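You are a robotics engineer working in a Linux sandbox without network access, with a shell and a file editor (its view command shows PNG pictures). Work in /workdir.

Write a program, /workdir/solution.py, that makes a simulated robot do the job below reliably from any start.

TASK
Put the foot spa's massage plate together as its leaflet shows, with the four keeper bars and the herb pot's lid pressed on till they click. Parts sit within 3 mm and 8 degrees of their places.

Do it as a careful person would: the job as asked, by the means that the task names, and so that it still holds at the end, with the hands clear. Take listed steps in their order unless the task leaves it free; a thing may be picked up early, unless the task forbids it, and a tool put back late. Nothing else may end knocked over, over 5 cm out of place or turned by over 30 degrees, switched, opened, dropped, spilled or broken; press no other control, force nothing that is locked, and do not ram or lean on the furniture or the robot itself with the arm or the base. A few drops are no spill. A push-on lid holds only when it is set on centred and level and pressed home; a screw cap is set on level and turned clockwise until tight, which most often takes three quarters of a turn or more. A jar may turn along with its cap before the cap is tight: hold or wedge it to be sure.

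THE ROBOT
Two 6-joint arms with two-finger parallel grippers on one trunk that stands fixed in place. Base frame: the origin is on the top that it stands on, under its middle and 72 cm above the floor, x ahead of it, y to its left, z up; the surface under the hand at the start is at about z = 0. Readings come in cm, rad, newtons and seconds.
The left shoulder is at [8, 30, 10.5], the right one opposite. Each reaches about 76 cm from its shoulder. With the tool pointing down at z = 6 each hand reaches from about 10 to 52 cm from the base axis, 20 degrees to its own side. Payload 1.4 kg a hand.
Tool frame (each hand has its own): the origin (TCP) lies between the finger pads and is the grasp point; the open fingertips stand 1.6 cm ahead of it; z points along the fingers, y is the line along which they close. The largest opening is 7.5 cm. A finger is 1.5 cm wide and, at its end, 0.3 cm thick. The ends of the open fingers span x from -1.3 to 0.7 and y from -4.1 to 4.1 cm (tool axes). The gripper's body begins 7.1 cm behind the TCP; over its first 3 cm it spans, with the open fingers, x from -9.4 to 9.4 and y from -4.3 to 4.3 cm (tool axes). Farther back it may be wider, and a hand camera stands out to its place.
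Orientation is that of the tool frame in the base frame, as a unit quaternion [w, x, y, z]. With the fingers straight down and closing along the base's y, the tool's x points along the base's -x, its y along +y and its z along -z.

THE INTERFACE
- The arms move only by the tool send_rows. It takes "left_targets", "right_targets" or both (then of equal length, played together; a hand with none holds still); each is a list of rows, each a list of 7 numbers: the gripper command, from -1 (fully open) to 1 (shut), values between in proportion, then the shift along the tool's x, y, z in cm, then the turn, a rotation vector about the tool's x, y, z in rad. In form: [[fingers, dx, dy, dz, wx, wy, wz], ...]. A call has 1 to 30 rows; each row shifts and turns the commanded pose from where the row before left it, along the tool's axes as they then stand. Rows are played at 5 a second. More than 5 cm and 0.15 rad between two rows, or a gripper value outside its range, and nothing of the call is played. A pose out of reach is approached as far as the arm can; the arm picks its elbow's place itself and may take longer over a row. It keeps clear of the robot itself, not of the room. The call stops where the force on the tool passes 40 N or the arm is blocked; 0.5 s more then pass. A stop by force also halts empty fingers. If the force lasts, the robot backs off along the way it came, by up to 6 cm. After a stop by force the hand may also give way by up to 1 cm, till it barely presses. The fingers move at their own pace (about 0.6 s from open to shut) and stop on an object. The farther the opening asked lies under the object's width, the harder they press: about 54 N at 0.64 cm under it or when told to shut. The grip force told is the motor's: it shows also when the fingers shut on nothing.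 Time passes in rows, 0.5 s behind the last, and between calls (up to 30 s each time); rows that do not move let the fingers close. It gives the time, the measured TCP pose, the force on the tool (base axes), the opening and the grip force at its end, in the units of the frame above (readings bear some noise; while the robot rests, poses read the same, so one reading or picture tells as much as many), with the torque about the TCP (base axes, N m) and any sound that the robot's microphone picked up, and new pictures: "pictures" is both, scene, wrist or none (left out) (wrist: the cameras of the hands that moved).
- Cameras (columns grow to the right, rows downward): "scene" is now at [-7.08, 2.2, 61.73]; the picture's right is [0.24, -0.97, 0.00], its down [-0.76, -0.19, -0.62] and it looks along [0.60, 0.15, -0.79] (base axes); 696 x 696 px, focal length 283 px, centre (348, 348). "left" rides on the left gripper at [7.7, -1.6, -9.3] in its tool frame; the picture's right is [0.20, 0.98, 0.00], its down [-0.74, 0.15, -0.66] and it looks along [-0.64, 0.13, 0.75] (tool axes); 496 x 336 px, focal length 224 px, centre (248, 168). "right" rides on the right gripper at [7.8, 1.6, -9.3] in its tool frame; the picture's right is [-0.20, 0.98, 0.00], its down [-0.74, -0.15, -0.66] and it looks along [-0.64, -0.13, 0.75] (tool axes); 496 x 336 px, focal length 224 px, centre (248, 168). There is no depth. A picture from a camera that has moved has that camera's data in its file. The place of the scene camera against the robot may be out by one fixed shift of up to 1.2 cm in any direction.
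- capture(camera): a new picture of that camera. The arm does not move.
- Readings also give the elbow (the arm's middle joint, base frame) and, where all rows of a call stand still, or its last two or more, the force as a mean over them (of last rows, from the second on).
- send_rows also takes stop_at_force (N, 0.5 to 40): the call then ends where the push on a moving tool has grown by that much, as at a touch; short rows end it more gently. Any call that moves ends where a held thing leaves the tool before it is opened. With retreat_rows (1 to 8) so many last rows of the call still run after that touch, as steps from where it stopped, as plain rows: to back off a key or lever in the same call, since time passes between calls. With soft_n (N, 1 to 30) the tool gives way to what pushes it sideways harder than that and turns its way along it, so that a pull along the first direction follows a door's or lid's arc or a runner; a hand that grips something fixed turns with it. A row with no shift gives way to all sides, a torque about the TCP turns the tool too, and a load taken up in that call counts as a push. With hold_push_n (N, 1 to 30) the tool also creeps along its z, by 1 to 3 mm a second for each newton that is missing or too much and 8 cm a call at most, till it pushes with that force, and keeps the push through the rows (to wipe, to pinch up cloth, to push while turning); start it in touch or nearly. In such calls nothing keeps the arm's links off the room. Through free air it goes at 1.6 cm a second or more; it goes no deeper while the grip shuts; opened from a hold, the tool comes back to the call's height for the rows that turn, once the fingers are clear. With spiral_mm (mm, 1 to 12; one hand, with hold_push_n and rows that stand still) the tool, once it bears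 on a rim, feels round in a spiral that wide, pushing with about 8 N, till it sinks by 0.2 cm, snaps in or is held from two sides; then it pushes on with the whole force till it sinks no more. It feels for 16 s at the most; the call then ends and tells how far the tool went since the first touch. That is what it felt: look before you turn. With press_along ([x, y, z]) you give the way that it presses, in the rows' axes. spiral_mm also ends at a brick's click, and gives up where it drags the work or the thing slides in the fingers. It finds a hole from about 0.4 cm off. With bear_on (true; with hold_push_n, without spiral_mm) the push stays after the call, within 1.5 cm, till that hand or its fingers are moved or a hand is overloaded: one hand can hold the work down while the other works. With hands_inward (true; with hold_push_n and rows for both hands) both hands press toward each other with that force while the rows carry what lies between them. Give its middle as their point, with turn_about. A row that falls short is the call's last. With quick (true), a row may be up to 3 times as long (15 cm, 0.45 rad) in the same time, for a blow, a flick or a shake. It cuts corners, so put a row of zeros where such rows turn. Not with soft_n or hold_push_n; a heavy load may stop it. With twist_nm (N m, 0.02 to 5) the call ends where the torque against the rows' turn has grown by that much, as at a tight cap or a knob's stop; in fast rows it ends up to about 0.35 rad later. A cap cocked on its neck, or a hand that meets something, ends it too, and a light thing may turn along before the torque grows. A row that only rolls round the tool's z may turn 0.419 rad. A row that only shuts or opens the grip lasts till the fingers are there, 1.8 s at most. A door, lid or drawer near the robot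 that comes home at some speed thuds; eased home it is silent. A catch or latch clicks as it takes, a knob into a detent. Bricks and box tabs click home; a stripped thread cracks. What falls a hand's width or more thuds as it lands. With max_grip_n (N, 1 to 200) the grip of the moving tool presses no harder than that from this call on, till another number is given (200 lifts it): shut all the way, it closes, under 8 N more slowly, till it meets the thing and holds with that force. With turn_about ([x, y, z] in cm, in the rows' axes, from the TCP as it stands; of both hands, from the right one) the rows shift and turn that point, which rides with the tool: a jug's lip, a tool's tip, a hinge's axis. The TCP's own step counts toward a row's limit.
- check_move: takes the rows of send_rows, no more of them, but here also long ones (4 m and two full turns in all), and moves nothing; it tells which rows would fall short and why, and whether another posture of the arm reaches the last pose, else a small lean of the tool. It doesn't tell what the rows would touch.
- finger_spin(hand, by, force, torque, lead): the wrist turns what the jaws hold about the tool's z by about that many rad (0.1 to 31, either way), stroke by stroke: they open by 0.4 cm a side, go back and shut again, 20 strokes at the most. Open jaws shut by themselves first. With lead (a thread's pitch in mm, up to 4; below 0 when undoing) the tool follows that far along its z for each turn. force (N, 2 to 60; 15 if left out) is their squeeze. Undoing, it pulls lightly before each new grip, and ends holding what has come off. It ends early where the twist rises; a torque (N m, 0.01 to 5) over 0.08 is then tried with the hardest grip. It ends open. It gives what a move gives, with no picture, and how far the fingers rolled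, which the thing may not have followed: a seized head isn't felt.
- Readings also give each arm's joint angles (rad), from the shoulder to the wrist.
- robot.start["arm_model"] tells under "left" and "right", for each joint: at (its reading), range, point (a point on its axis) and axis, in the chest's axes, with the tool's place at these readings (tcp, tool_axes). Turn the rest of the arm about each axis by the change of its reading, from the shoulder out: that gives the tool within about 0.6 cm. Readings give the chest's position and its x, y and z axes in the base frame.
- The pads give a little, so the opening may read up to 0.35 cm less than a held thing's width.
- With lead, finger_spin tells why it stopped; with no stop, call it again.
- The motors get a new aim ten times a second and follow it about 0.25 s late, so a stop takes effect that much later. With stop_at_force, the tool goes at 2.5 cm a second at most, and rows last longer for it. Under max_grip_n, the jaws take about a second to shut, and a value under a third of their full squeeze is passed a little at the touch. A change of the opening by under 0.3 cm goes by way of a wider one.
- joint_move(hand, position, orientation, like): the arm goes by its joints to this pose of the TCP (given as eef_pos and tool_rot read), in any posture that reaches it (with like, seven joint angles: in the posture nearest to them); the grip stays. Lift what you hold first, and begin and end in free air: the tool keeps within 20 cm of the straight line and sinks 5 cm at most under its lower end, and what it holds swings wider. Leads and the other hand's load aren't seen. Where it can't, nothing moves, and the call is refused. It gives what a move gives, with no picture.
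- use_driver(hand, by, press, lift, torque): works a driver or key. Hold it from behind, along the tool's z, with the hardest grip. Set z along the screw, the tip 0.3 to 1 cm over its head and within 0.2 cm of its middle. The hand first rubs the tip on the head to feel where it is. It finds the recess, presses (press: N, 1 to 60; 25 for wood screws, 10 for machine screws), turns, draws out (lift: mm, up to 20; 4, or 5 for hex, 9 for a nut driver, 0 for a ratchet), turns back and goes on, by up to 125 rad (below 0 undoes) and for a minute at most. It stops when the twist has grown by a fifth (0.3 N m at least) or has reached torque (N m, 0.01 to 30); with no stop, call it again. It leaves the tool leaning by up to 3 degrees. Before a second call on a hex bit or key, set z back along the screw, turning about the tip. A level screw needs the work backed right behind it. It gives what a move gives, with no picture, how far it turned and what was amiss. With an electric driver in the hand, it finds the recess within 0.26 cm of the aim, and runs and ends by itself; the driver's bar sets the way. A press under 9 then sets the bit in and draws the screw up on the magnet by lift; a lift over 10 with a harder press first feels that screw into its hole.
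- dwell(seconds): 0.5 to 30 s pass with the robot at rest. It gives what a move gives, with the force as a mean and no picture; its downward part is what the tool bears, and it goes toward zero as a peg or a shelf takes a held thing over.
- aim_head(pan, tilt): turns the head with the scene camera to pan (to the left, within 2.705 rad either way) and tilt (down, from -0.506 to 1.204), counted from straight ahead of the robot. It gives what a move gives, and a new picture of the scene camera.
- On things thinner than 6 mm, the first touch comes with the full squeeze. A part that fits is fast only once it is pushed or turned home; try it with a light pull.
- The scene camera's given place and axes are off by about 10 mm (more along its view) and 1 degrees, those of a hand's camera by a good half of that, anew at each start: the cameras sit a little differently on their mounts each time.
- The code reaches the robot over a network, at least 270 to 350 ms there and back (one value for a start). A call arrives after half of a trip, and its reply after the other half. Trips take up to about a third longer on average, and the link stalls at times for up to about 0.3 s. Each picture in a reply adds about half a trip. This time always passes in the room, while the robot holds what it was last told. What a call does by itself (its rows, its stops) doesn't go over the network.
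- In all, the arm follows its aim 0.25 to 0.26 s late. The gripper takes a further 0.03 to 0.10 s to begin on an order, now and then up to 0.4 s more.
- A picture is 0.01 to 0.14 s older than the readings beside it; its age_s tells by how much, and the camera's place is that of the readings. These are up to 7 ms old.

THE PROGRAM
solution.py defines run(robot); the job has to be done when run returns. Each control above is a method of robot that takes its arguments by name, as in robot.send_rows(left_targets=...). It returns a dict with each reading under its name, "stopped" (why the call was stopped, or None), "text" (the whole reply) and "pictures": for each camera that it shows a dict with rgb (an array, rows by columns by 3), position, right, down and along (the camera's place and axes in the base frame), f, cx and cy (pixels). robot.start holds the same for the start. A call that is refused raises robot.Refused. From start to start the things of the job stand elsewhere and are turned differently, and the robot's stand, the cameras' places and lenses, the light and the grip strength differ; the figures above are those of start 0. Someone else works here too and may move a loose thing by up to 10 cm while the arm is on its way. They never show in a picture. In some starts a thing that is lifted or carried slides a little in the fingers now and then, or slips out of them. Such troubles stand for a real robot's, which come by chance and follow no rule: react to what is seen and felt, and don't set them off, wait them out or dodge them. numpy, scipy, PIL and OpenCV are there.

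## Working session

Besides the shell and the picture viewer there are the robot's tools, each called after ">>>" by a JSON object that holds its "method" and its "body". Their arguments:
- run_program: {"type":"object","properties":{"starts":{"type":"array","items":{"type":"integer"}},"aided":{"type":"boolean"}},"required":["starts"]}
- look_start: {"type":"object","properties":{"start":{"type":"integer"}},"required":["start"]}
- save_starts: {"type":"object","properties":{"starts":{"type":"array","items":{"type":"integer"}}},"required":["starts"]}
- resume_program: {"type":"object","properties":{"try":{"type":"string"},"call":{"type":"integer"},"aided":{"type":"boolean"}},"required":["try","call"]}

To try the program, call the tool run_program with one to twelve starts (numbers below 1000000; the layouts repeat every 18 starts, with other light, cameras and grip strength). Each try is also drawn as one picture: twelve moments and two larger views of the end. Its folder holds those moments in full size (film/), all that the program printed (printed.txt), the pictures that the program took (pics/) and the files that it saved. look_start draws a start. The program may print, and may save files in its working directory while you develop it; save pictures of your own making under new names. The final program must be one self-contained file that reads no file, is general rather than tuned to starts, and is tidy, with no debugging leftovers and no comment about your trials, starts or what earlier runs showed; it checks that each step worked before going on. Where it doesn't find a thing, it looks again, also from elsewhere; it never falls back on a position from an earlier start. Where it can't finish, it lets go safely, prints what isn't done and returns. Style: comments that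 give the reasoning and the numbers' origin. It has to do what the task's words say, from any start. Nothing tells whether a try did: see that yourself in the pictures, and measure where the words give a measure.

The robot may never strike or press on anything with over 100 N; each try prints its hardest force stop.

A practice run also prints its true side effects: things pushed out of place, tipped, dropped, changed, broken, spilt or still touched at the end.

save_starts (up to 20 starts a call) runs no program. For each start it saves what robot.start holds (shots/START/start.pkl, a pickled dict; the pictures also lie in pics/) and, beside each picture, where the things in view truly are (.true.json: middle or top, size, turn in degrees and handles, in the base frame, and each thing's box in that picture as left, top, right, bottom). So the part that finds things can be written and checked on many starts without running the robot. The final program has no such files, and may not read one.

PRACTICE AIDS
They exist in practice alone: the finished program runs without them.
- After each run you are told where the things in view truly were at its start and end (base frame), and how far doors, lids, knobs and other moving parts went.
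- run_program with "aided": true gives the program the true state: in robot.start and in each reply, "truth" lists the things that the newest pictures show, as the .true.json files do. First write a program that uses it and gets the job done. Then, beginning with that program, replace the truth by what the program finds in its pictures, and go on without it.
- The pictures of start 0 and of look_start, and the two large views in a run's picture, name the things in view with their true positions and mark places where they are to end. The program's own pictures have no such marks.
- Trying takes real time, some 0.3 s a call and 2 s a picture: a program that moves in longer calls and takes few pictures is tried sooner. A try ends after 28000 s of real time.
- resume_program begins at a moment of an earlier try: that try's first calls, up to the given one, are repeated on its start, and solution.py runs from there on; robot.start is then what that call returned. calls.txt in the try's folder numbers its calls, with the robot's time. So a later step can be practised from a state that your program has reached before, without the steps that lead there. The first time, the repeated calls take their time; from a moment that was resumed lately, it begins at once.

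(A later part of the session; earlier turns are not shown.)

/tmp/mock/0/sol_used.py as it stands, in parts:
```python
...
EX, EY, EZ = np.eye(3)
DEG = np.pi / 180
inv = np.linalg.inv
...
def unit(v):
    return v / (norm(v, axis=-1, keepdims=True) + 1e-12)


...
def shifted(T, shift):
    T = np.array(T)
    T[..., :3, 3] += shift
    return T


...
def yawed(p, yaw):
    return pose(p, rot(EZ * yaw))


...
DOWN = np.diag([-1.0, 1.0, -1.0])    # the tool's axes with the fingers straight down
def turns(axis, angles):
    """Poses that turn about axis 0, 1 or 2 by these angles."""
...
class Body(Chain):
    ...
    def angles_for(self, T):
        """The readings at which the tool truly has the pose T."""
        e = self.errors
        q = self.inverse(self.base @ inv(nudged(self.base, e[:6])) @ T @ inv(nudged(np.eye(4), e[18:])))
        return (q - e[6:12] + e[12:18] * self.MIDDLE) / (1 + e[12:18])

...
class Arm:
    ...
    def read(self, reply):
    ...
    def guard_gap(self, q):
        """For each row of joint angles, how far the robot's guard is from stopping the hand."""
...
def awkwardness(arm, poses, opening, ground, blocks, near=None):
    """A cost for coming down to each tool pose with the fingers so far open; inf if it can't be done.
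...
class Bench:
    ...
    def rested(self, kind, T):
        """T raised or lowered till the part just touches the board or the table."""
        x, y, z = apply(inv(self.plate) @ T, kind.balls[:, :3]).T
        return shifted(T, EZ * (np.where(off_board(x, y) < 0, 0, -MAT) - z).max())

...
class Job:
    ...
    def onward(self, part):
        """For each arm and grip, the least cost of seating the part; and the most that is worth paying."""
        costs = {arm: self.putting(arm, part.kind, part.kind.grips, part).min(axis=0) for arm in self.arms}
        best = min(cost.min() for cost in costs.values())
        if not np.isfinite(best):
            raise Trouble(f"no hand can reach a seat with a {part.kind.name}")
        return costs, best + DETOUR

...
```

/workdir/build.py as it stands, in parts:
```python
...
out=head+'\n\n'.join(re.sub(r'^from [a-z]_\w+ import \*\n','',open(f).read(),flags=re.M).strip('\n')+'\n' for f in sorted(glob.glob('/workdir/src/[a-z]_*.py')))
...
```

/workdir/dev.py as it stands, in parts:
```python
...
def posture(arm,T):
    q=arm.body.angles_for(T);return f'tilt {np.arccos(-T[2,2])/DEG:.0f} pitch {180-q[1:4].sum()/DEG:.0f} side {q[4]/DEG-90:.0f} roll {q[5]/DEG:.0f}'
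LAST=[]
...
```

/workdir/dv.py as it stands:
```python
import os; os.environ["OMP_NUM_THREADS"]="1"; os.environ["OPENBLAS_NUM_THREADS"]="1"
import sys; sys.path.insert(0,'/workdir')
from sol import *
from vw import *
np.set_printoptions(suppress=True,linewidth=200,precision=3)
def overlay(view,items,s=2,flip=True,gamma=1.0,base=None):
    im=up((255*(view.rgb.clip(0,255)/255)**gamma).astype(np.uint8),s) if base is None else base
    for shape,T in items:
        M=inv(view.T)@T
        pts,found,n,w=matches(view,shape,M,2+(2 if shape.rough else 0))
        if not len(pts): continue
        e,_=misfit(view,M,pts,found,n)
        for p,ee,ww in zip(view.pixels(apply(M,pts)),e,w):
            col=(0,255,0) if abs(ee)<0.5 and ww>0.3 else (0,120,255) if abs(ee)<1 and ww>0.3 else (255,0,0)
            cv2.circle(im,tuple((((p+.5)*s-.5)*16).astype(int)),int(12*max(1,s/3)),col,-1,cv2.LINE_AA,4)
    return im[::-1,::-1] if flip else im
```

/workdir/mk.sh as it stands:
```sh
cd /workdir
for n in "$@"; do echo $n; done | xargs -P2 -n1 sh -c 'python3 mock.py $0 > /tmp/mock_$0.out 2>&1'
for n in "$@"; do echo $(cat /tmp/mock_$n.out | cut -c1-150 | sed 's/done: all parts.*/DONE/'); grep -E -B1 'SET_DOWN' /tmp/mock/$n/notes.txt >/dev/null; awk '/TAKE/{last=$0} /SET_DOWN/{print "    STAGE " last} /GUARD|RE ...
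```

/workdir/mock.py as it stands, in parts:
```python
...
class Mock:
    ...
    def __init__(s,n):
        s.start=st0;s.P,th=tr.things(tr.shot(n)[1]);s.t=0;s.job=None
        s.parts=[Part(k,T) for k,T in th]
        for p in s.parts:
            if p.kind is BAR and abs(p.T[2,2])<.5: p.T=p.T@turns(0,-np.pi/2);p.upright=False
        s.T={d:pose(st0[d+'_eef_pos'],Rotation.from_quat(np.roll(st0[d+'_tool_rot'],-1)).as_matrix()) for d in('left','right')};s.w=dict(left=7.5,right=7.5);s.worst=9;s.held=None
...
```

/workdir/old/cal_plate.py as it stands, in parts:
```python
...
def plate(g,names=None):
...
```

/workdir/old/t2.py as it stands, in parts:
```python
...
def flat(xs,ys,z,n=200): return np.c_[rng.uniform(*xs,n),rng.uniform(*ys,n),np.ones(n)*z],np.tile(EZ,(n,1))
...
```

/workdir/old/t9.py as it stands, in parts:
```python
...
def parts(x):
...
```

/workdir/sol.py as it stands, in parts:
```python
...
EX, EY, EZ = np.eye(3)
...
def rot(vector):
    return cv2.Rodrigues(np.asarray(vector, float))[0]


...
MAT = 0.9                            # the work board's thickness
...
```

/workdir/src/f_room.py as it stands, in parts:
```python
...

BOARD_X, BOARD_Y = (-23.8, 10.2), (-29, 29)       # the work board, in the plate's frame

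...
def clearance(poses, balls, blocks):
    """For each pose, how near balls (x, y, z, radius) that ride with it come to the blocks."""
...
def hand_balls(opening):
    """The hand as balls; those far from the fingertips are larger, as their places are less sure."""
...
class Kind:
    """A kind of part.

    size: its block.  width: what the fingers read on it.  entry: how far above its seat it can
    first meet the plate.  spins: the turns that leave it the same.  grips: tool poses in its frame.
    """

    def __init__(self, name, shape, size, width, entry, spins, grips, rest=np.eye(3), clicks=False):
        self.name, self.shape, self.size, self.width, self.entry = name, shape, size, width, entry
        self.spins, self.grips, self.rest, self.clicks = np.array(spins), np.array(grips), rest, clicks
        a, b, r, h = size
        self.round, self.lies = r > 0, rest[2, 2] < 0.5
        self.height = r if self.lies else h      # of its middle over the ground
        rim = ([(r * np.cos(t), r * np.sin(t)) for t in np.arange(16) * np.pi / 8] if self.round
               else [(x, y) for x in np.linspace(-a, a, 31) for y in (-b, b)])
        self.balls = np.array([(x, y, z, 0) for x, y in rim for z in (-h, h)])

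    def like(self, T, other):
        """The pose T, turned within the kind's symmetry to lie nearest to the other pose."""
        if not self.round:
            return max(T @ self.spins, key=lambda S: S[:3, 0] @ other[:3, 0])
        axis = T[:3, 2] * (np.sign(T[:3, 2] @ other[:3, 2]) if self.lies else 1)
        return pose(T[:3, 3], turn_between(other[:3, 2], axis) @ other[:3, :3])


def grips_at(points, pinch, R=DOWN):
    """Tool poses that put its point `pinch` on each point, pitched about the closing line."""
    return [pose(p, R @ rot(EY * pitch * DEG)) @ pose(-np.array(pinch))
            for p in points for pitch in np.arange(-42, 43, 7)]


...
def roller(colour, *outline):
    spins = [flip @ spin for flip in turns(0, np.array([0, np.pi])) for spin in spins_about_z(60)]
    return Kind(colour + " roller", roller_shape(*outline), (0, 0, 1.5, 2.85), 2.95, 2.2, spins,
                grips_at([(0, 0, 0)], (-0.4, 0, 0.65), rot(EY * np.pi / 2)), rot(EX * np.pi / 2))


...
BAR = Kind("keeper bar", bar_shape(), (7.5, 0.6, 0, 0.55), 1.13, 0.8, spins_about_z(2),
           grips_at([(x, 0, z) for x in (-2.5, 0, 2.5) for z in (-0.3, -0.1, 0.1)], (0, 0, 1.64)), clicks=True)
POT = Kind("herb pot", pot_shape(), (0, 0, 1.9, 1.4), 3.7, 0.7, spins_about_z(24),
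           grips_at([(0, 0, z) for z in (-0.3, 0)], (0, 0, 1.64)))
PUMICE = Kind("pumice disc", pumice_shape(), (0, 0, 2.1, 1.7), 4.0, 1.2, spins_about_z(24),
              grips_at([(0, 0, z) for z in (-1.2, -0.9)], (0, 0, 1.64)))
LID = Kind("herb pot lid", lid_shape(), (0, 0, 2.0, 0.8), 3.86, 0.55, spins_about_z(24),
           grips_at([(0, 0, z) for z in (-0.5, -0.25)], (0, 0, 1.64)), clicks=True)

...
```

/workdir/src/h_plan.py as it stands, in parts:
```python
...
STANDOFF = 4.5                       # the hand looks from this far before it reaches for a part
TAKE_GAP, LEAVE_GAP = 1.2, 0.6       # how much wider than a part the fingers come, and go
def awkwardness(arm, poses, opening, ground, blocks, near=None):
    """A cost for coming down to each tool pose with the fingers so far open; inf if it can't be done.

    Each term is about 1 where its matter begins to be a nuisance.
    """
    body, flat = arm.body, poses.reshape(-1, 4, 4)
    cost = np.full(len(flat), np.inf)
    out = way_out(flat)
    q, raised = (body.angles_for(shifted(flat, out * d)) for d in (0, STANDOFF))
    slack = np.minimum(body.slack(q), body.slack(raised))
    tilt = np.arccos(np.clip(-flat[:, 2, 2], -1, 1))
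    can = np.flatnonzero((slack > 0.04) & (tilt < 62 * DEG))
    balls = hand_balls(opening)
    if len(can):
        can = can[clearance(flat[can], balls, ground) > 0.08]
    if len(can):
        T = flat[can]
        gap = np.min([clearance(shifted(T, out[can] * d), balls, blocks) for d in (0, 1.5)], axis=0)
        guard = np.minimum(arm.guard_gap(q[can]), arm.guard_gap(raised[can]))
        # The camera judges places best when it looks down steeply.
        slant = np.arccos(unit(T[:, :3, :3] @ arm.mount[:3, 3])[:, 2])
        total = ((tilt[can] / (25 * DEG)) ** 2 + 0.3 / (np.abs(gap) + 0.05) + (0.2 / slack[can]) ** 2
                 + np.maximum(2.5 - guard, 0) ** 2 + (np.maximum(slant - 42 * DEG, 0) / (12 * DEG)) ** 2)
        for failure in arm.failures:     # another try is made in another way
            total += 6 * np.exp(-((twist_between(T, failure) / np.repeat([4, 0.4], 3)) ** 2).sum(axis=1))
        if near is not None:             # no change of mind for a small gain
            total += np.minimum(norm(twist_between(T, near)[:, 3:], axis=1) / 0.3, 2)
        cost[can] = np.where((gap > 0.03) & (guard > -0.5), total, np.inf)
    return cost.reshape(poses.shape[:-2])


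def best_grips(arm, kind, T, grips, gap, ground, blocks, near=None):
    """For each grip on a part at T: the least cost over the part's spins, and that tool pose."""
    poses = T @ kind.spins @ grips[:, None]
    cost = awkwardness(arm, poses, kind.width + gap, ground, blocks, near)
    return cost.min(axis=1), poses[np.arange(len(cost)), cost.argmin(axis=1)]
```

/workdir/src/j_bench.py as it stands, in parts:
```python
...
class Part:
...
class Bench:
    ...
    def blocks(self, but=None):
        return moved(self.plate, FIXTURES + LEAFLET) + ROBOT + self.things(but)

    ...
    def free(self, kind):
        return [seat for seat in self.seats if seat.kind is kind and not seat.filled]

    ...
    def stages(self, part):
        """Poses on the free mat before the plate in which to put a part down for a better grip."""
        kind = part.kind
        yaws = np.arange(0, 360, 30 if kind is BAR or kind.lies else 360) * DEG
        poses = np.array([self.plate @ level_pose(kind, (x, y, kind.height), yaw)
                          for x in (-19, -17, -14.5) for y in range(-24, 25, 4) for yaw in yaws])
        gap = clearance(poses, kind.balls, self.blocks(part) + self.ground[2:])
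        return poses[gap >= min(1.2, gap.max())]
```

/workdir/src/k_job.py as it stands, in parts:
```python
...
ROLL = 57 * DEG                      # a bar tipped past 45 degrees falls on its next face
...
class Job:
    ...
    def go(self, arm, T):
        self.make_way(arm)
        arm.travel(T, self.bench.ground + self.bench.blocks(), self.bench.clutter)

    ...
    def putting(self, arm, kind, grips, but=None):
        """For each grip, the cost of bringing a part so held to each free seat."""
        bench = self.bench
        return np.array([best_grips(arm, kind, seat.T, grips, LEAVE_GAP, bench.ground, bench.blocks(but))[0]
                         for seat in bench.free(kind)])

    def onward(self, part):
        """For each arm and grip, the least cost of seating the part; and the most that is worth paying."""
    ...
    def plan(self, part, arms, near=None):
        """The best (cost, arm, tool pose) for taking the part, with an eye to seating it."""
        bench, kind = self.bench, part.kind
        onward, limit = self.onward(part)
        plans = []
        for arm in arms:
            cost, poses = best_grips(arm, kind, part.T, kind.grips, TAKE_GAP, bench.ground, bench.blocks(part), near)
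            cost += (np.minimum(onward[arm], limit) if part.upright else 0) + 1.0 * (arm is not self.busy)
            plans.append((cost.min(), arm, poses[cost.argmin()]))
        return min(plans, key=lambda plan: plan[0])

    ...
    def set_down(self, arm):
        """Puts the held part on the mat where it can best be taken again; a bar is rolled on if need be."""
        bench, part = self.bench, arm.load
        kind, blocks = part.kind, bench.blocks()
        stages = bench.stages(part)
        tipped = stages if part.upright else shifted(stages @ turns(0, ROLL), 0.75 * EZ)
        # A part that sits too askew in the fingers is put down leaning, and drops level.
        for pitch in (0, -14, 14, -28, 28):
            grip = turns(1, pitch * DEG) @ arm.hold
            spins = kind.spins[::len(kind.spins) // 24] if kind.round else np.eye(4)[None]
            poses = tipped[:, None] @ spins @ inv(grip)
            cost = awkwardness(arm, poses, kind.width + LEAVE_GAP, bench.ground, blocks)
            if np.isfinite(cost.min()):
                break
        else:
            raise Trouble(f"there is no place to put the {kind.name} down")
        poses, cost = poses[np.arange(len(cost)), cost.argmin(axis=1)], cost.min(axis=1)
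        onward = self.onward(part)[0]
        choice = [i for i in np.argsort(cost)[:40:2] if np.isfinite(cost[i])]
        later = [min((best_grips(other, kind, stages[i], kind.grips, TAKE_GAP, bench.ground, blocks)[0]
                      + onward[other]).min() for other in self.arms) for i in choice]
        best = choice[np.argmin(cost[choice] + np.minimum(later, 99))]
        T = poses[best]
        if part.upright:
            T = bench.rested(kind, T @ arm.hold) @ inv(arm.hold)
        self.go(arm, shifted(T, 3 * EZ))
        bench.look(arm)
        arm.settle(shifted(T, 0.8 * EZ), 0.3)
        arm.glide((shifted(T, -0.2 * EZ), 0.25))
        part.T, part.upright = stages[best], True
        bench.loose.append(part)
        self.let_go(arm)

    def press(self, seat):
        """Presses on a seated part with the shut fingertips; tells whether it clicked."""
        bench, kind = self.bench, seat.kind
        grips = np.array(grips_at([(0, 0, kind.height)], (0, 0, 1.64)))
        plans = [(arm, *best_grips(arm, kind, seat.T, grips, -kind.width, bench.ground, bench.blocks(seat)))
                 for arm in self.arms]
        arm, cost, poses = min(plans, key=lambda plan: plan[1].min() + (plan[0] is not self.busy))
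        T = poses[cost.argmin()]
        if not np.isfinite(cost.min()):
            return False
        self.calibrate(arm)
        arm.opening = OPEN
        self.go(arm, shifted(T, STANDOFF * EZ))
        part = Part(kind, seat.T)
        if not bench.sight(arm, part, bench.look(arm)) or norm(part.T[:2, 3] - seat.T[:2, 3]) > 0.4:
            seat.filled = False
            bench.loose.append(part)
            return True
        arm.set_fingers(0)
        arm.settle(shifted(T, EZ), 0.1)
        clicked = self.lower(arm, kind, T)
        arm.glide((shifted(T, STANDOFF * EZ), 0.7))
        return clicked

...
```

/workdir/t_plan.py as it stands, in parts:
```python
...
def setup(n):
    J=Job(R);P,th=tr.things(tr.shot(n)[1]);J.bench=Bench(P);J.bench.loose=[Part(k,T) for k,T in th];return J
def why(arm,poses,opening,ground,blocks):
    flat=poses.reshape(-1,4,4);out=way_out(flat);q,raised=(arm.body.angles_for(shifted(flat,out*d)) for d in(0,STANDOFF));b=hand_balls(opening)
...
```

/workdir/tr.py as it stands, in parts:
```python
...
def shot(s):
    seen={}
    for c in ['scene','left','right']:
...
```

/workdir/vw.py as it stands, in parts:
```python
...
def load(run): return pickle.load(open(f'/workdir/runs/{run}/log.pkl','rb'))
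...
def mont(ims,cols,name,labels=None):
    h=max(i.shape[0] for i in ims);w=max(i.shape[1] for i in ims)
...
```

```bash
cd /workdir; python3 - <<'E'
p='src/h_plan.py';s=open(p).read()
s=s.replace('''    q, raised = (body.angles_for(shifted(flat, out * d)) for d in (0, STANDOFF))
    slack = np.minimum(body.slack(q), body.slack(raised))
''','''    q, raised, lifted = (body.angles_for(shifted(flat, way * STANDOFF)) for way in (0, out, EZ))
    slack = np.min([body.slack(angles) for angles in (q, raised, lifted)], axis=0)
''')
open(p,'w').write(s)
p='src/f_room.py';s=open(p).read()
s=s.replace("for x in (-2.5, 0, 2.5) for z in (-0.3, -0.1, 0.1)]","for x in (-6, -2.5, 0, 2.5, 6) for z in (-0.3, -0.1, 0.1)]")
open(p,'w').write(s)
p='src/k_job.py';s=open(p).read()
s=s.replace('''        bench = self.bench
        return np.array([best_grips(arm, kind, seat.T, grips, LEAVE_GAP, bench.ground, bench.blocks(but))[0]
                         for seat in bench.free(kind)])''','''        bench = self.bench
        # A bar is best pressed on at its middle; held beyond its holes, it would tip.
        aside = np.abs(grips[:, 0] @ np.r_[TIPS, 1])
        return np.where(aside > 3.5, np.inf, aside ** 2 / 4) + np.array(
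            [best_grips(arm, kind, seat.T, grips, LEAVE_GAP, bench.ground, bench.blocks(but))[0] for seat in bench.free(kind)])''')
s=s.replace('''            spins = kind.spins[::len(kind.spins) // 24] if kind.round else np.eye(4)[None]
            poses = tipped[:, None] @ spins @ inv(grip)''','''            poses = tipped[:, None] @ kind.spins[:None if kind.round else 1] @ inv(grip)''')
s=s.replace("grips_at([(0, 0, kind.height)], (0, 0, 1.64))","grips_at([(0, 0, kind.height)])")
open(p,'w').write(s)
p='src/f_room.py';s=open(p).read()
s=s.replace("def grips_at(points, pinch, R=DOWN):","def grips_at(points, pinch=TIPS, R=DOWN):").replace("], (0, 0, 1.64))","])")
s=s.replace("BOARD_X, BOARD_Y =","TIPS = (0, 0, 1.64)                  # the point between the fingertips, in the tool's frame\nBOARD_X, BOARD_Y =")
open(p,'w').write(s)
p='src/j_bench.py';s=open(p).read()
s=s.replace("yaws = np.arange(0, 360, 30 if kind is BAR or kind.lies else 360) * DEG","yaws = np.arange(12 if kind is BAR else 6 if kind.lies else 1) * 30 * DEG")
open(p,'w').write(s)
p='mock.py';s=open(p).read()
s=s.replace("        for p in s.parts:\n            if p.kind is BAR and abs","        if len(s.parts)<13: s.parts.append(Part(BAR,yawed((22,-39.5,.6),160*DEG)))\n        for p in s.parts:\n            if p.kind is BAR and abs")
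open(p,'w').write(s)
E
sed -i 's/np.arccos(-T\[2,2\])/np.arccos(min(1,-T[2,2]))/' dev.py; sed -i 's/| cut -c1-150/| cut -c1-100 | uniq -s5/' mk.sh; python3 build.py; bash mk.sh 0 1 2 7 13 15
```

```text
--- 0 13 [218] trouble: the fingers missed the keeper bar [336] DONE cpu 37 sim 742 calls 336
    STAGE 125 t292 TAKE teal roller right [45.4 -11.5 2.6] tilt 9 pitch 9 side -3 roll -62
   197 t445 TAKE keeper bar left [23.9 40.4 1.3] tilt 30 pitch -12 side 28 roll 63
    STAGE 226 t501 TAKE keeper bar left [16.0 27.6 0.6] tilt 28 pitch -25 side 13 roll -26
   286 t636 TAKE pumice disc left [66.7 36.8 1.7] tilt 42 pitch 33 side 27 roll 35
    STAGE 286 t636 TAKE pumice disc left [66.7 36.8 1.7] tilt 42 pitch 33 side 27 roll 35
--- 1 13 [379] not done: 1 x teal roller, 4 x keeper bar, 1 x herb pot, 1 x pumice disc, 1 x herb pot lid cpu 41 sim 734 calls 379
    STAGE 124 t285 TAKE teal roller left [45.4 13.5 2.6] tilt 6 pitch 5 side -3 roll 62
    STAGE 142 t329 TAKE teal roller right [30.8 -5.0 2.2] tilt 14 pitch 14 side 4 roll 15
    STAGE 158 t358 TAKE teal roller right [30.8 -33.0 2.2] tilt 14 pitch 14 side -2 roll -7
    STAGE 174 t385 TAKE teal roller right [30.8 -33.0 2.2] tilt 14 pitch 14 side -2 roll -7
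    STAGE 190 t411 TAKE teal roller right [30.8 -33.0 2.2] tilt 14 pitch 14 side -2 roll -7
    STAGE 206 t438 TAKE teal roller right [30.8 -33.0 2.2] tilt 14 pitch 14 side -2 roll -7
    STAGE 222 t465 TAKE teal roller right [30.8 -33.0 2.2] tilt 14 pitch 14 side -2 roll -7
    STAGE 238 t492 TAKE teal roller right [30.8 -33.0 2.2] tilt 14 pitch 14 side -2 roll -7
    STAGE 254 t519 TAKE teal roller right [30.8 -33.0 2.2] tilt 14 pitch 14 side -2 roll -7
    STAGE 270 t545 TAKE teal roller right [30.8 -33.0 2.2] tilt 14 pitch 14 side -2 roll -7
    STAGE 286 t572 TAKE teal roller right [30.8 -33.0 2.2] tilt 14 pitch 14 side -2 roll -7
    STAGE 302 t599 TAKE teal roller right [30.8 -33.0 2.2] tilt 14 pitch 14 side -2 roll -7
    STAGE 318 t626 TAKE teal roller right [30.8 -33.0 2.2] tilt 14 pitch 14 side -2 roll -7
    STAGE 334 t653 TAKE teal roller right [30.8 -33.0 2.2] tilt 14 pitch 14 side -2 roll -7
    STAGE 350 t679 TAKE teal roller right [30.8 -33.0 2.2] tilt 14 pitch 14 side -2 roll -7
    STAGE 366 t706 TAKE teal roller right [30.8 -33.0 2.2] tilt 14 pitch 14 side -2 roll -7
--- 2 13 [298] DONE cpu 23 sim 626 calls 298
    STAGE 122 t271 TAKE teal roller left [45.4 8.5 2.6] tilt 12 pitch 10 side -7 roll 55
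    STAGE 213 t451 TAKE keeper bar right [22.0 -39.5 0.6] tilt 14 pitch -14 side 2 roll -8
--- 7 13 [279] DONE cpu 23 sim 572 calls 279
    STAGE 193 t392 TAKE keeper bar right [22.0 -39.5 0.6] tilt 14 pitch -14 side 2 roll -8
--- 13 13 [268] trouble: there is no place to put the herb pot lid down [283] not done: 1 x herb pot lid cpu 22 sim 581 calls 283
    STAGE 193 t391 TAKE keeper bar right [21.2 -34.2 1.4] tilt 0 pitch 0 side 0 roll 3
    STAGE 264 t535 TAKE herb pot lid right [27.4 10.7 1.4] tilt 11 pitch 10 side 2 roll -18
    STAGE 264 t535 TAKE herb pot lid right [27.4 10.7 1.4] tilt 11 pitch 10 side 2 roll -18
    STAGE 264 t535 TAKE herb pot lid right [27.4 10.7 1.4] tilt 11 pitch 10 side 2 roll -18
    STAGE 264 t535 TAKE herb pot lid right [27.4 10.7 1.4] tilt 11 pitch 10 side 2 roll -18
    STAGE 264 t535 TAKE herb pot lid right [27.4 10.7 1.4] tilt 11 pitch 10 side 2 roll -18
    STAGE 264 t535 TAKE herb pot lid right [27.4 10.7 1.4] tilt 11 pitch 10 side 2 roll -18
   OUT OF REACH right [27.2 10.2 13.5] -0.032467608421020255
   OUT OF REACH right [27.2 10.2 14.0] -0.08493081446720296
   OUT OF REACH right [27.2 10.2 14.0] -0.08493081446720296
    STAGE 264 t535 TAKE herb pot lid right [27.4 10.7 1.4] tilt 11 pitch 10 side 2 roll -18
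    STAGE 264 t535 TAKE herb pot lid right [27.4 10.7 1.4] tilt 11 pitch 10 side 2 roll -18
--- 15 13 [379] not done: 1 x teal roller, 4 x keeper bar, 1 x herb pot, 1 x pumice disc, 1 x herb pot lid cpu 43 sim 734 calls 379
    STAGE 124 t285 TAKE teal roller left [45.4 13.5 2.6] tilt 6 pitch 5 side -3 roll 62
    STAGE 142 t327 TAKE teal roller right [26.3 -1.0 2.2] tilt 14 pitch 13 side 6 roll 25
    STAGE 158 t355 TAKE teal roller right [26.3 -5.0 2.2] tilt 14 pitch 14 side -2 roll -9
    STAGE 174 t382 TAKE teal roller right [26.3 -5.0 2.2] tilt 14 pitch 14 side -2 roll -9
    STAGE 190 t409 TAKE teal roller right [26.3 -5.0 2.2] tilt 14 pitch 14 side -2 roll -9
    STAGE 206 t436 TAKE teal roller right [26.3 -5.0 2.2] tilt 14 pitch 14 side -2 roll -9
    STAGE 222 t462 TAKE teal roller right [26.3 -5.0 2.2] tilt 14 pitch 14 side -2 roll -9
    STAGE 238 t489 TAKE teal roller right [26.3 -5.0 2.2] tilt 14 pitch 14 side -2 roll -9
    STAGE 254 t516 TAKE teal roller right [26.3 -5.0 2.2] tilt 14 pitch 14 side -2 roll -9
    STAGE 270 t543 TAKE teal roller right [26.3 -5.0 2.2] tilt 14 pitch 14 side -2 roll -9
    STAGE 286 t570 TAKE teal roller right [26.3 -5.0 2.2] tilt 14 pitch 14 side -2 roll -9
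    STAGE 302 t596 TAKE teal roller right [26.3 -5.0 2.2] tilt 14 pitch 14 side -2 roll -9
    STAGE 318 t623 TAKE teal roller right [26.3 -5.0 2.2] tilt 14 pitch 14 side -2 roll -9
    STAGE 334 t650 TAKE teal roller right [26.3 -5.0 2.2] tilt 14 pitch 14 side -2 roll -9
    STAGE 350 t677 TAKE teal roller right [26.3 -5.0 2.2] tilt 14 pitch 14 side -2 roll -9
    STAGE 366 t704 TAKE teal roller right [26.3 -5.0 2.2] tilt 14 pitch 14 side -2 roll -9
```

```bash
cd /workdir; cat > t_plan2.py <<'E'
from t_plan import *
J=setup(1);B=J.bench
for s in B.seats[:5]: s.filled=True
arm=J.arms[1];seat=B.seats[5]
for gi in range(2,9):
    poses=seat.T@TEAL.spins@TEAL.grips[gi];c=awkwardness(arm,poses,3.55,B.ground,B.blocks());w=why(arm,poses,3.55,B.ground,B.blocks())
    for i in np.flatnonzero((w['slack']>0)&(w['tilt']<40)&(w['gap']>-.2)&(w['ground']>-.2)): print(gi,round(c[i],1),dev.posture(arm,poses[i]),{k:round(float(v[i]),2) for k,v in w.items()})
J=setup(13);B=J.bench;p=[p for p in B.loose if p.kind is LID][0];print(p.T)
B.loose=[p]
for s in B.seats[:-1]: s.filled=True
for arm in J.arms:
    print(best_grips(arm,LID,p.T,LID.grips,TAKE_GAP,B.ground,B.blocks(p))[0].round(0));print(J.onward(p)[0][arm].round(0))
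E
python3 t_plan2.py
```

```text
2 inf tilt 33 pitch 30 side -15 roll -59 {'slack': 0.83, 'ground': -0.18, 'gap': 0.06, 'guard': 3.0, 'tilt': 32.89}
2 inf tilt 30 pitch 25 side -18 roll -58 {'slack': 0.65, 'ground': -0.01, 'gap': 0.39, 'guard': 3.0, 'tilt': 30.27}
2 5.9 tilt 29 pitch 20 side -21 roll -58 {'slack': 0.43, 'ground': 0.19, 'gap': 0.71, 'guard': 3.0, 'tilt': 28.58}
2 inf tilt 28 pitch 14 side -24 roll -58 {'slack': 0.02, 'ground': 0.4, 'gap': 0.97, 'guard': 3.0, 'tilt': 28.0}
3 inf tilt 27 pitch 26 side -8 roll -57 {'slack': 0.71, 'ground': -0.13, 'gap': 0.17, 'guard': 3.0, 'tilt': 27.39}
3 inf tilt 24 pitch 21 side -11 roll -57 {'slack': 0.51, 'ground': 0.05, 'gap': 0.5, 'guard': 3.0, 'tilt': 24.05}
3 4.2 tilt 22 pitch 16 side -15 roll -57 {'slack': 0.26, 'ground': 0.24, 'gap': 0.85, 'guard': 3.0, 'tilt': 21.8}
4 inf tilt 23 pitch 23 side -1 roll -56 {'slack': 0.58, 'ground': -0.06, 'gap': 0.24, 'guard': 3.0, 'tilt': 22.66}
4 2.4 tilt 18 pitch 18 side -5 roll -55 {'slack': 0.36, 'ground': 0.12, 'gap': 0.61, 'guard': 3.0, 'tilt': 18.36}
5 inf tilt 25 pitch 23 side 9 roll -54 {'slack': 0.63, 'ground': -0.14, 'gap': -0.04, 'guard': 3.0, 'tilt': 24.94}
5 inf tilt 19 pitch 19 side 5 roll -54 {'slack': 0.43, 'ground': 0.03, 'gap': 0.32, 'guard': 3.0, 'tilt': 19.27}
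5 inf tilt 14 pitch 14 side 2 roll -54 {'slack': 0.09, 'ground': 0.21, 'gap': 0.59, 'guard': 3.0, 'tilt': 13.87}
6 inf tilt 24 pitch 18 side 16 roll -51 {'slack': 0.47, 'ground': -0.04, 'gap': -0.0, 'guard': 3.0, 'tilt': 24.0}
6 inf tilt 18 pitch 14 side 12 roll -51 {'slack': 0.23, 'ground': 0.13, 'gap': 0.22, 'guard': 3.0, 'tilt': 18.0}
7 inf tilt 25 pitch 13 side 21 roll -48 {'slack': 0.27, 'ground': -0.0, 'gap': -0.1, 'guard': 3.0, 'tilt': 24.94}
8 inf tilt 14 pitch 6 side -13 roll 116 {'slack': 0.04, 'ground': 0.7, 'gap': 0.07, 'guard': 3.0, 'tilt': 14.0}
8 inf tilt 15 pitch 12 side -10 roll 116 {'slack': 0.02, 'ground': 0.5, 'gap': -0.05, 'guard': 3.0, 'tilt': 15.21}
[[-0.995  0.105  0.    27.4  ]
 [-0.088 -0.834  0.545 10.7  ]
 [ 0.057  0.542  0.839  1.4  ]
 [ 0.     0.     0.     1.   ]]
[20.  2.  1.  1.  1.  1.  2.  3.  2.  1.  0.  0.  1. 17.  1.  1.  1.  1.  1.  2.  3.  2.  1.  0.  0.  1.]
[inf inf inf inf inf inf inf inf inf inf inf inf inf inf inf inf inf inf inf inf inf inf inf inf inf inf]
[ 1.  3. inf inf inf inf inf inf inf inf inf inf inf  1.  5. inf inf inf inf inf inf inf inf inf inf inf]
[13.  9.  6.  3.  2.  8.  8.  3.  2.  2. inf inf inf 13.  9.  6.  3.  2. 11.  9.  3.  2.  2.  4. inf inf]
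```

```bash
cd /workdir; python3 - <<'E'
p='src/h_plan.py';s=open(p).read()
old=s[s.index("    can = np.flatnonzero((slack"):s.index("        for failure in arm.failures")]
new='''    can = np.flatnonzero((slack > 0) & (tilt < 62 * DEG))
    balls = hand_balls(opening)
    if len(can):
        over = clearance(flat[can], balls, ground)
        can, over = can[over > 0], over[over > 0]
    if len(can):
        T = flat[can]
        gap = np.min([clearance(shifted(T, out[can] * d), balls, blocks) for d in (0, 1.5)], axis=0)
        guard = np.minimum(arm.guard_gap(q[can]), arm.guard_gap(raised[can]))
        # The camera judges places best when it looks down steeply.
        slant = np.arccos(unit(T[:, :3, :3] @ arm.mount[:3, 3])[:, 2])
        total = ((tilt[can] / (25 * DEG)) ** 2 + (0.25 / (slack[can] + 0.05)) ** 2 + 0.3 / (np.maximum(gap, 0) + 0.05)
                 + np.maximum(2 - over / 0.15, 0) ** 2 + np.maximum(2.5 - guard, 0) ** 2
                 + (np.maximum(slant - 42 * DEG, 0) / (12 * DEG)) ** 2)
'''
s=s.replace(old,new).replace("np.where((gap > 0.03) &","np.where((gap > -0.05) &")
open(p,'w').write(s)

p='src/f_room.py';s=open(p).read()
s=s.replace('''    first meet the plate.  spins: the turns that leave it the same.  grips: tool poses in its frame.
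''','''    first meet the plate.  spins: the turns that leave it the same.  grips: lists of tool poses in
    its frame, the deepest and so the safest first.
''')
s=s.replace('''        self.spins, self.grips, self.rest, self.clicks = np.array(spins), np.array(grips), rest, clicks
''','''        self.spins, self.grips, self.rest, self.clicks = np.array(spins), np.concatenate(grips), rest, clicks
        self.shallowness = np.repeat(np.arange(len(grips)), len(grips[0]))
''')
s=s.replace("grips_at([(0, 0, 0)], (-0.4, 0, 0.65), rot(EY * np.pi / 2)), rot","[grips_at([(0, 0, 0)], (-0.4, 0, z), rot(EY * np.pi / 2)) for z in (0.65, 1.05)], rot")
s=s.replace("grips_at([(x, 0, z) for x in (-6, -2.5, 0, 2.5, 6) for z in (-0.3, -0.1, 0.1)])","[grips_at([(x, 0, z) for x in (-6, -2.5, 0, 2.5, 6)]) for z in (-0.3, -0.1, 0.1)]")
for zs in ("(-0.3, 0)","(-1.2, -0.9)","(-0.5, -0.25)"):
    s=s.replace(f"grips_at([(0, 0, z) for z in {zs}])",f"[grips_at([(0, 0, z)]) for z in {zs}]")
open(p,'w').write(s)

p='src/k_job.py';s=open(p).read()
s=s.replace('''            cost += (np.minimum(onward[arm], limit) if part.upright else 0) + 1.0 * (arm is not self.busy)
''','''            cost += 0.8 * kind.shallowness + (arm is not self.busy) + part.upright * np.minimum(onward[arm], limit)
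''')
s=s.replace('''        # A bar is best pressed on at its middle; held beyond its holes, it would tip.
        aside = np.abs(grips[:, 0] @ np.r_[TIPS, 1])
        return np.where(aside > 3.5, np.inf, aside ** 2 / 4) + np.array(
            [best_grips(arm, kind, seat.T, grips, LEAVE_GAP, bench.ground, bench.blocks(but))[0] for seat in bench.free(kind)])''','''        costs = [best_grips(arm, kind, seat.T, grips, LEAVE_GAP, bench.ground, bench.blocks(but))[0]
                 for seat in bench.free(kind)]
        # Held beyond its holes, a bar would tip as it is pressed on.
        return np.where(np.abs(grips[:, 0] @ np.r_[TIPS, 1]) > 3.5, np.inf, costs)''')
old=s[s.index("        tipped = stages if"):s.index("            cost = awkwardness(arm, poses, kind.width + LEAVE_GAP, bench.ground, blocks)")]
new='''        tipped = stages if part.upright else stages @ turns(0, ROLL)
        # A part that sits too askew in the fingers is put down leaning, and drops level.
        for pitch in (0, -14, 14, -28, 28):
            poses = tipped[:, None] @ kind.spins[:None if kind.round else 1] @ inv(turns(1, pitch * DEG) @ arm.hold)
            poses[..., 2, 3] -= ((poses @ arm.hold)[..., 2, :] @ np.c_[kind.balls[:, :3], np.ones(len(kind.balls))].T).min(axis=-1) - MAT
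'''
s=s.replace(old,new)
s=s.replace('''        if part.upright:
            T = bench.rested(kind, T @ arm.hold) @ inv(arm.hold)
        self.go(arm, shifted(T, 3 * EZ))''','''        self.go(arm, shifted(T, 3 * EZ))''')
s=s.replace('''            poses[..., 2, 3] -= ((poses @ arm.hold)[..., 2, :] @ np.c_[kind.balls[:, :3], np.ones(len(kind.balls))].T).min(axis=-1) - MAT
''','''            heights = (poses @ arm.hold)[..., 2, :]
            poses[..., 2, 3] += MAT - heights[..., 3] - (heights[..., :3] @ kind.balls[:, :3].T).min(axis=-1)
''')
open(p,'w').write(s)
E
python3 build.py; bash mk.sh 0 1 2 3 4 5 6 7 8 9 10 11 12 13 14 15 16 17
```

```text
--- 0 13 [312] DONE cpu 41 sim 694 calls 312
    STAGE 201 t446 TAKE keeper bar left [16.0 27.6 0.6] tilt 0 pitch 0 side 0 roll -37
   262 t588 TAKE pumice disc left [66.7 36.8 1.7] tilt 42 pitch 33 side 27 roll 35
    STAGE 262 t588 TAKE pumice disc left [66.7 36.8 1.7] tilt 42 pitch 33 side 27 roll 35
--- 1 13 [288] DONE cpu 29 sim 627 calls 288
   199 t435 TAKE keeper bar right [14.9 -25.5 0.6] tilt 35 pitch -32 side -16 roll 24
    STAGE 199 t435 TAKE keeper bar right [14.9 -25.5 0.6] tilt 35 pitch -32 side -16 roll 24
--- 2 13 [280] DONE cpu 29 sim 584 calls 280
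    STAGE 193 t397 TAKE keeper bar right [22.0 -39.5 0.6] tilt 7 pitch -7 side 1 roll -9
--- 3 13 [289] DONE cpu 31 sim 633 calls 289
    STAGE 201 t445 TAKE keeper bar right [16.2 -22.2 1.1] tilt 3 pitch -3 side -1 roll 18
--- 4 13 [205] trouble: no hand can get a grip on the keeper bar [215] not done: 1 x keeper bar, 1 x herb pot, 1 x pumice disc, 1 x herb pot lid cpu 26 sim 433 calls 215
    STAGE 175 t364 TAKE keeper bar right [17.4 -21.8 1.1] tilt 4 pitch 4 side 1 roll 17
--- 5 13 [271] DONE cpu 29 sim 580 calls 271
--- 6 13 [290] DONE cpu 30 sim 634 calls 290
    STAGE 202 t449 TAKE keeper bar right [20.7 -28.8 1.2] tilt 21 pitch -1 side 21 roll -23
--- 7 13 [268] DONE cpu 30 sim 538 calls 268
    STAGE 182 t358 TAKE keeper bar right [22.0 -39.5 0.6] tilt 7 pitch -7 side 1 roll -9
--- 8 13 [270] DONE cpu 25 sim 564 calls 270
--- 9 13 [269] DONE cpu 25 sim 577 calls 269
--- 10 13 [271] DONE cpu 28 sim 570 calls 271
--- 11 13 [291] DONE cpu 32 sim 644 calls 291
    STAGE 199 t436 TAKE keeper bar right [20.7 -21.4 1.4] tilt 0 pitch 0 side 0 roll -5
--- 12 13 [269] DONE cpu 29 sim 574 calls 269
--- 13 13 [287] DONE cpu 30 sim 573 calls 287
    STAGE 182 t360 TAKE keeper bar right [21.2 -34.2 1.4] tilt 0 pitch 0 side 0 roll 3
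    STAGE 253 t500 TAKE herb pot lid right [27.4 10.7 1.4] tilt 11 pitch 10 side 2 roll -18
--- 14 13 [295] DONE cpu 27 sim 626 calls 295
    STAGE 203 t427 TAKE keeper bar left [18.4 21.1 0.6] tilt 0 pitch 0 side 0 roll 29
--- 15 13 [292] DONE cpu 32 sim 641 calls 292
   200 t435 TAKE keeper bar right [14.2 -28.6 0.6] tilt 35 pitch -33 side -13 roll 19
    STAGE 200 t435 TAKE keeper bar right [14.2 -28.6 0.6] tilt 35 pitch -33 side -13 roll 19
--- 16 13 [252] DONE cpu 26 sim 510 calls 252
--- 17 13 [272] DONE cpu 27 sim 573 calls 272
```

```bash
cd /workdir; cat > t_plan2.py <<'E'
from t_plan import *
J=setup(4);B=J.bench;p=min([p for p in B.loose if p.kind is BAR],key=lambda p:norm(p.T[:2,3]-[39,-44]));print(p.T)
print([t for t in tr.shot(4)[1] if t['name']=='keeper bar' and t['centre'][0]>38])
B.loose=[q for q in B.loose if not q.kind.lies]
arm=J.arms[1];poses=(p.T@BAR.spins@BAR.grips[:,None]).reshape(-1,4,4)
w=why(arm,poses,2.3,B.ground,B.blocks(p));ok=(w['slack']>.0)
for i in sorted(np.flatnonzero(ok),key=lambda i:-min(w['gap'][i],w['ground'][i]))[:4]: print(arm.side,dev.at(poses[i]),dev.posture(arm,poses[i]),{k:round(float(v[i]),2) for k,v in w.items()})
S=pickle.load(open('scenes.pkl','rb'));a=S['011_start4']
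mont([up(a[0]['pictures']['right']['rgb'][::-1,::-1],1.6),up(a[1]['pictures']['scene']['rgb'][260:400,460:640],4)],2,'a')
E
python3 t_plan2.py
```

```text
[[ -1.   -0.    0.   39.3]
 [  0.   -1.    0.  -44.2]
 [  0.    0.    1.    0.6]
 [  0.    0.    0.    1. ]]
[{'name': 'keeper bar', 'centre': [39.3, -44.2, 0.6], 'size': [1.2, 15.0, 1.1], 'yaw': 90.0, 'tilt': 0, 'foot_top_z': [0.0, 1.1], 'box': [66, 25, 159, 163]}]
right [33.5 -44.2 2.3] tilt 7 pitch -6 side 3 roll -23 {'slack': 0.27, 'ground': -0.18, 'gap': 1.62, 'guard': 3.0, 'tilt': 7.0}
right [33.7 -44.2 2.3] tilt 14 pitch -13 side 5 roll -21 {'slack': 0.14, 'ground': -0.18, 'gap': 1.57, 'guard': 3.0, 'tilt': 14.0}
right [37.0 -44.2 2.3] tilt 7 pitch -7 side 2 roll -21 {'slack': 0.21, 'ground': -0.18, 'gap': 2.02, 'guard': 3.0, 'tilt': 7.0}
right [37.2 -44.2 2.3] tilt 14 pitch -13 side 5 roll -19 {'slack': 0.06, 'ground': -0.18, 'gap': 1.88, 'guard': 3.0, 'tilt': 14.0}
```

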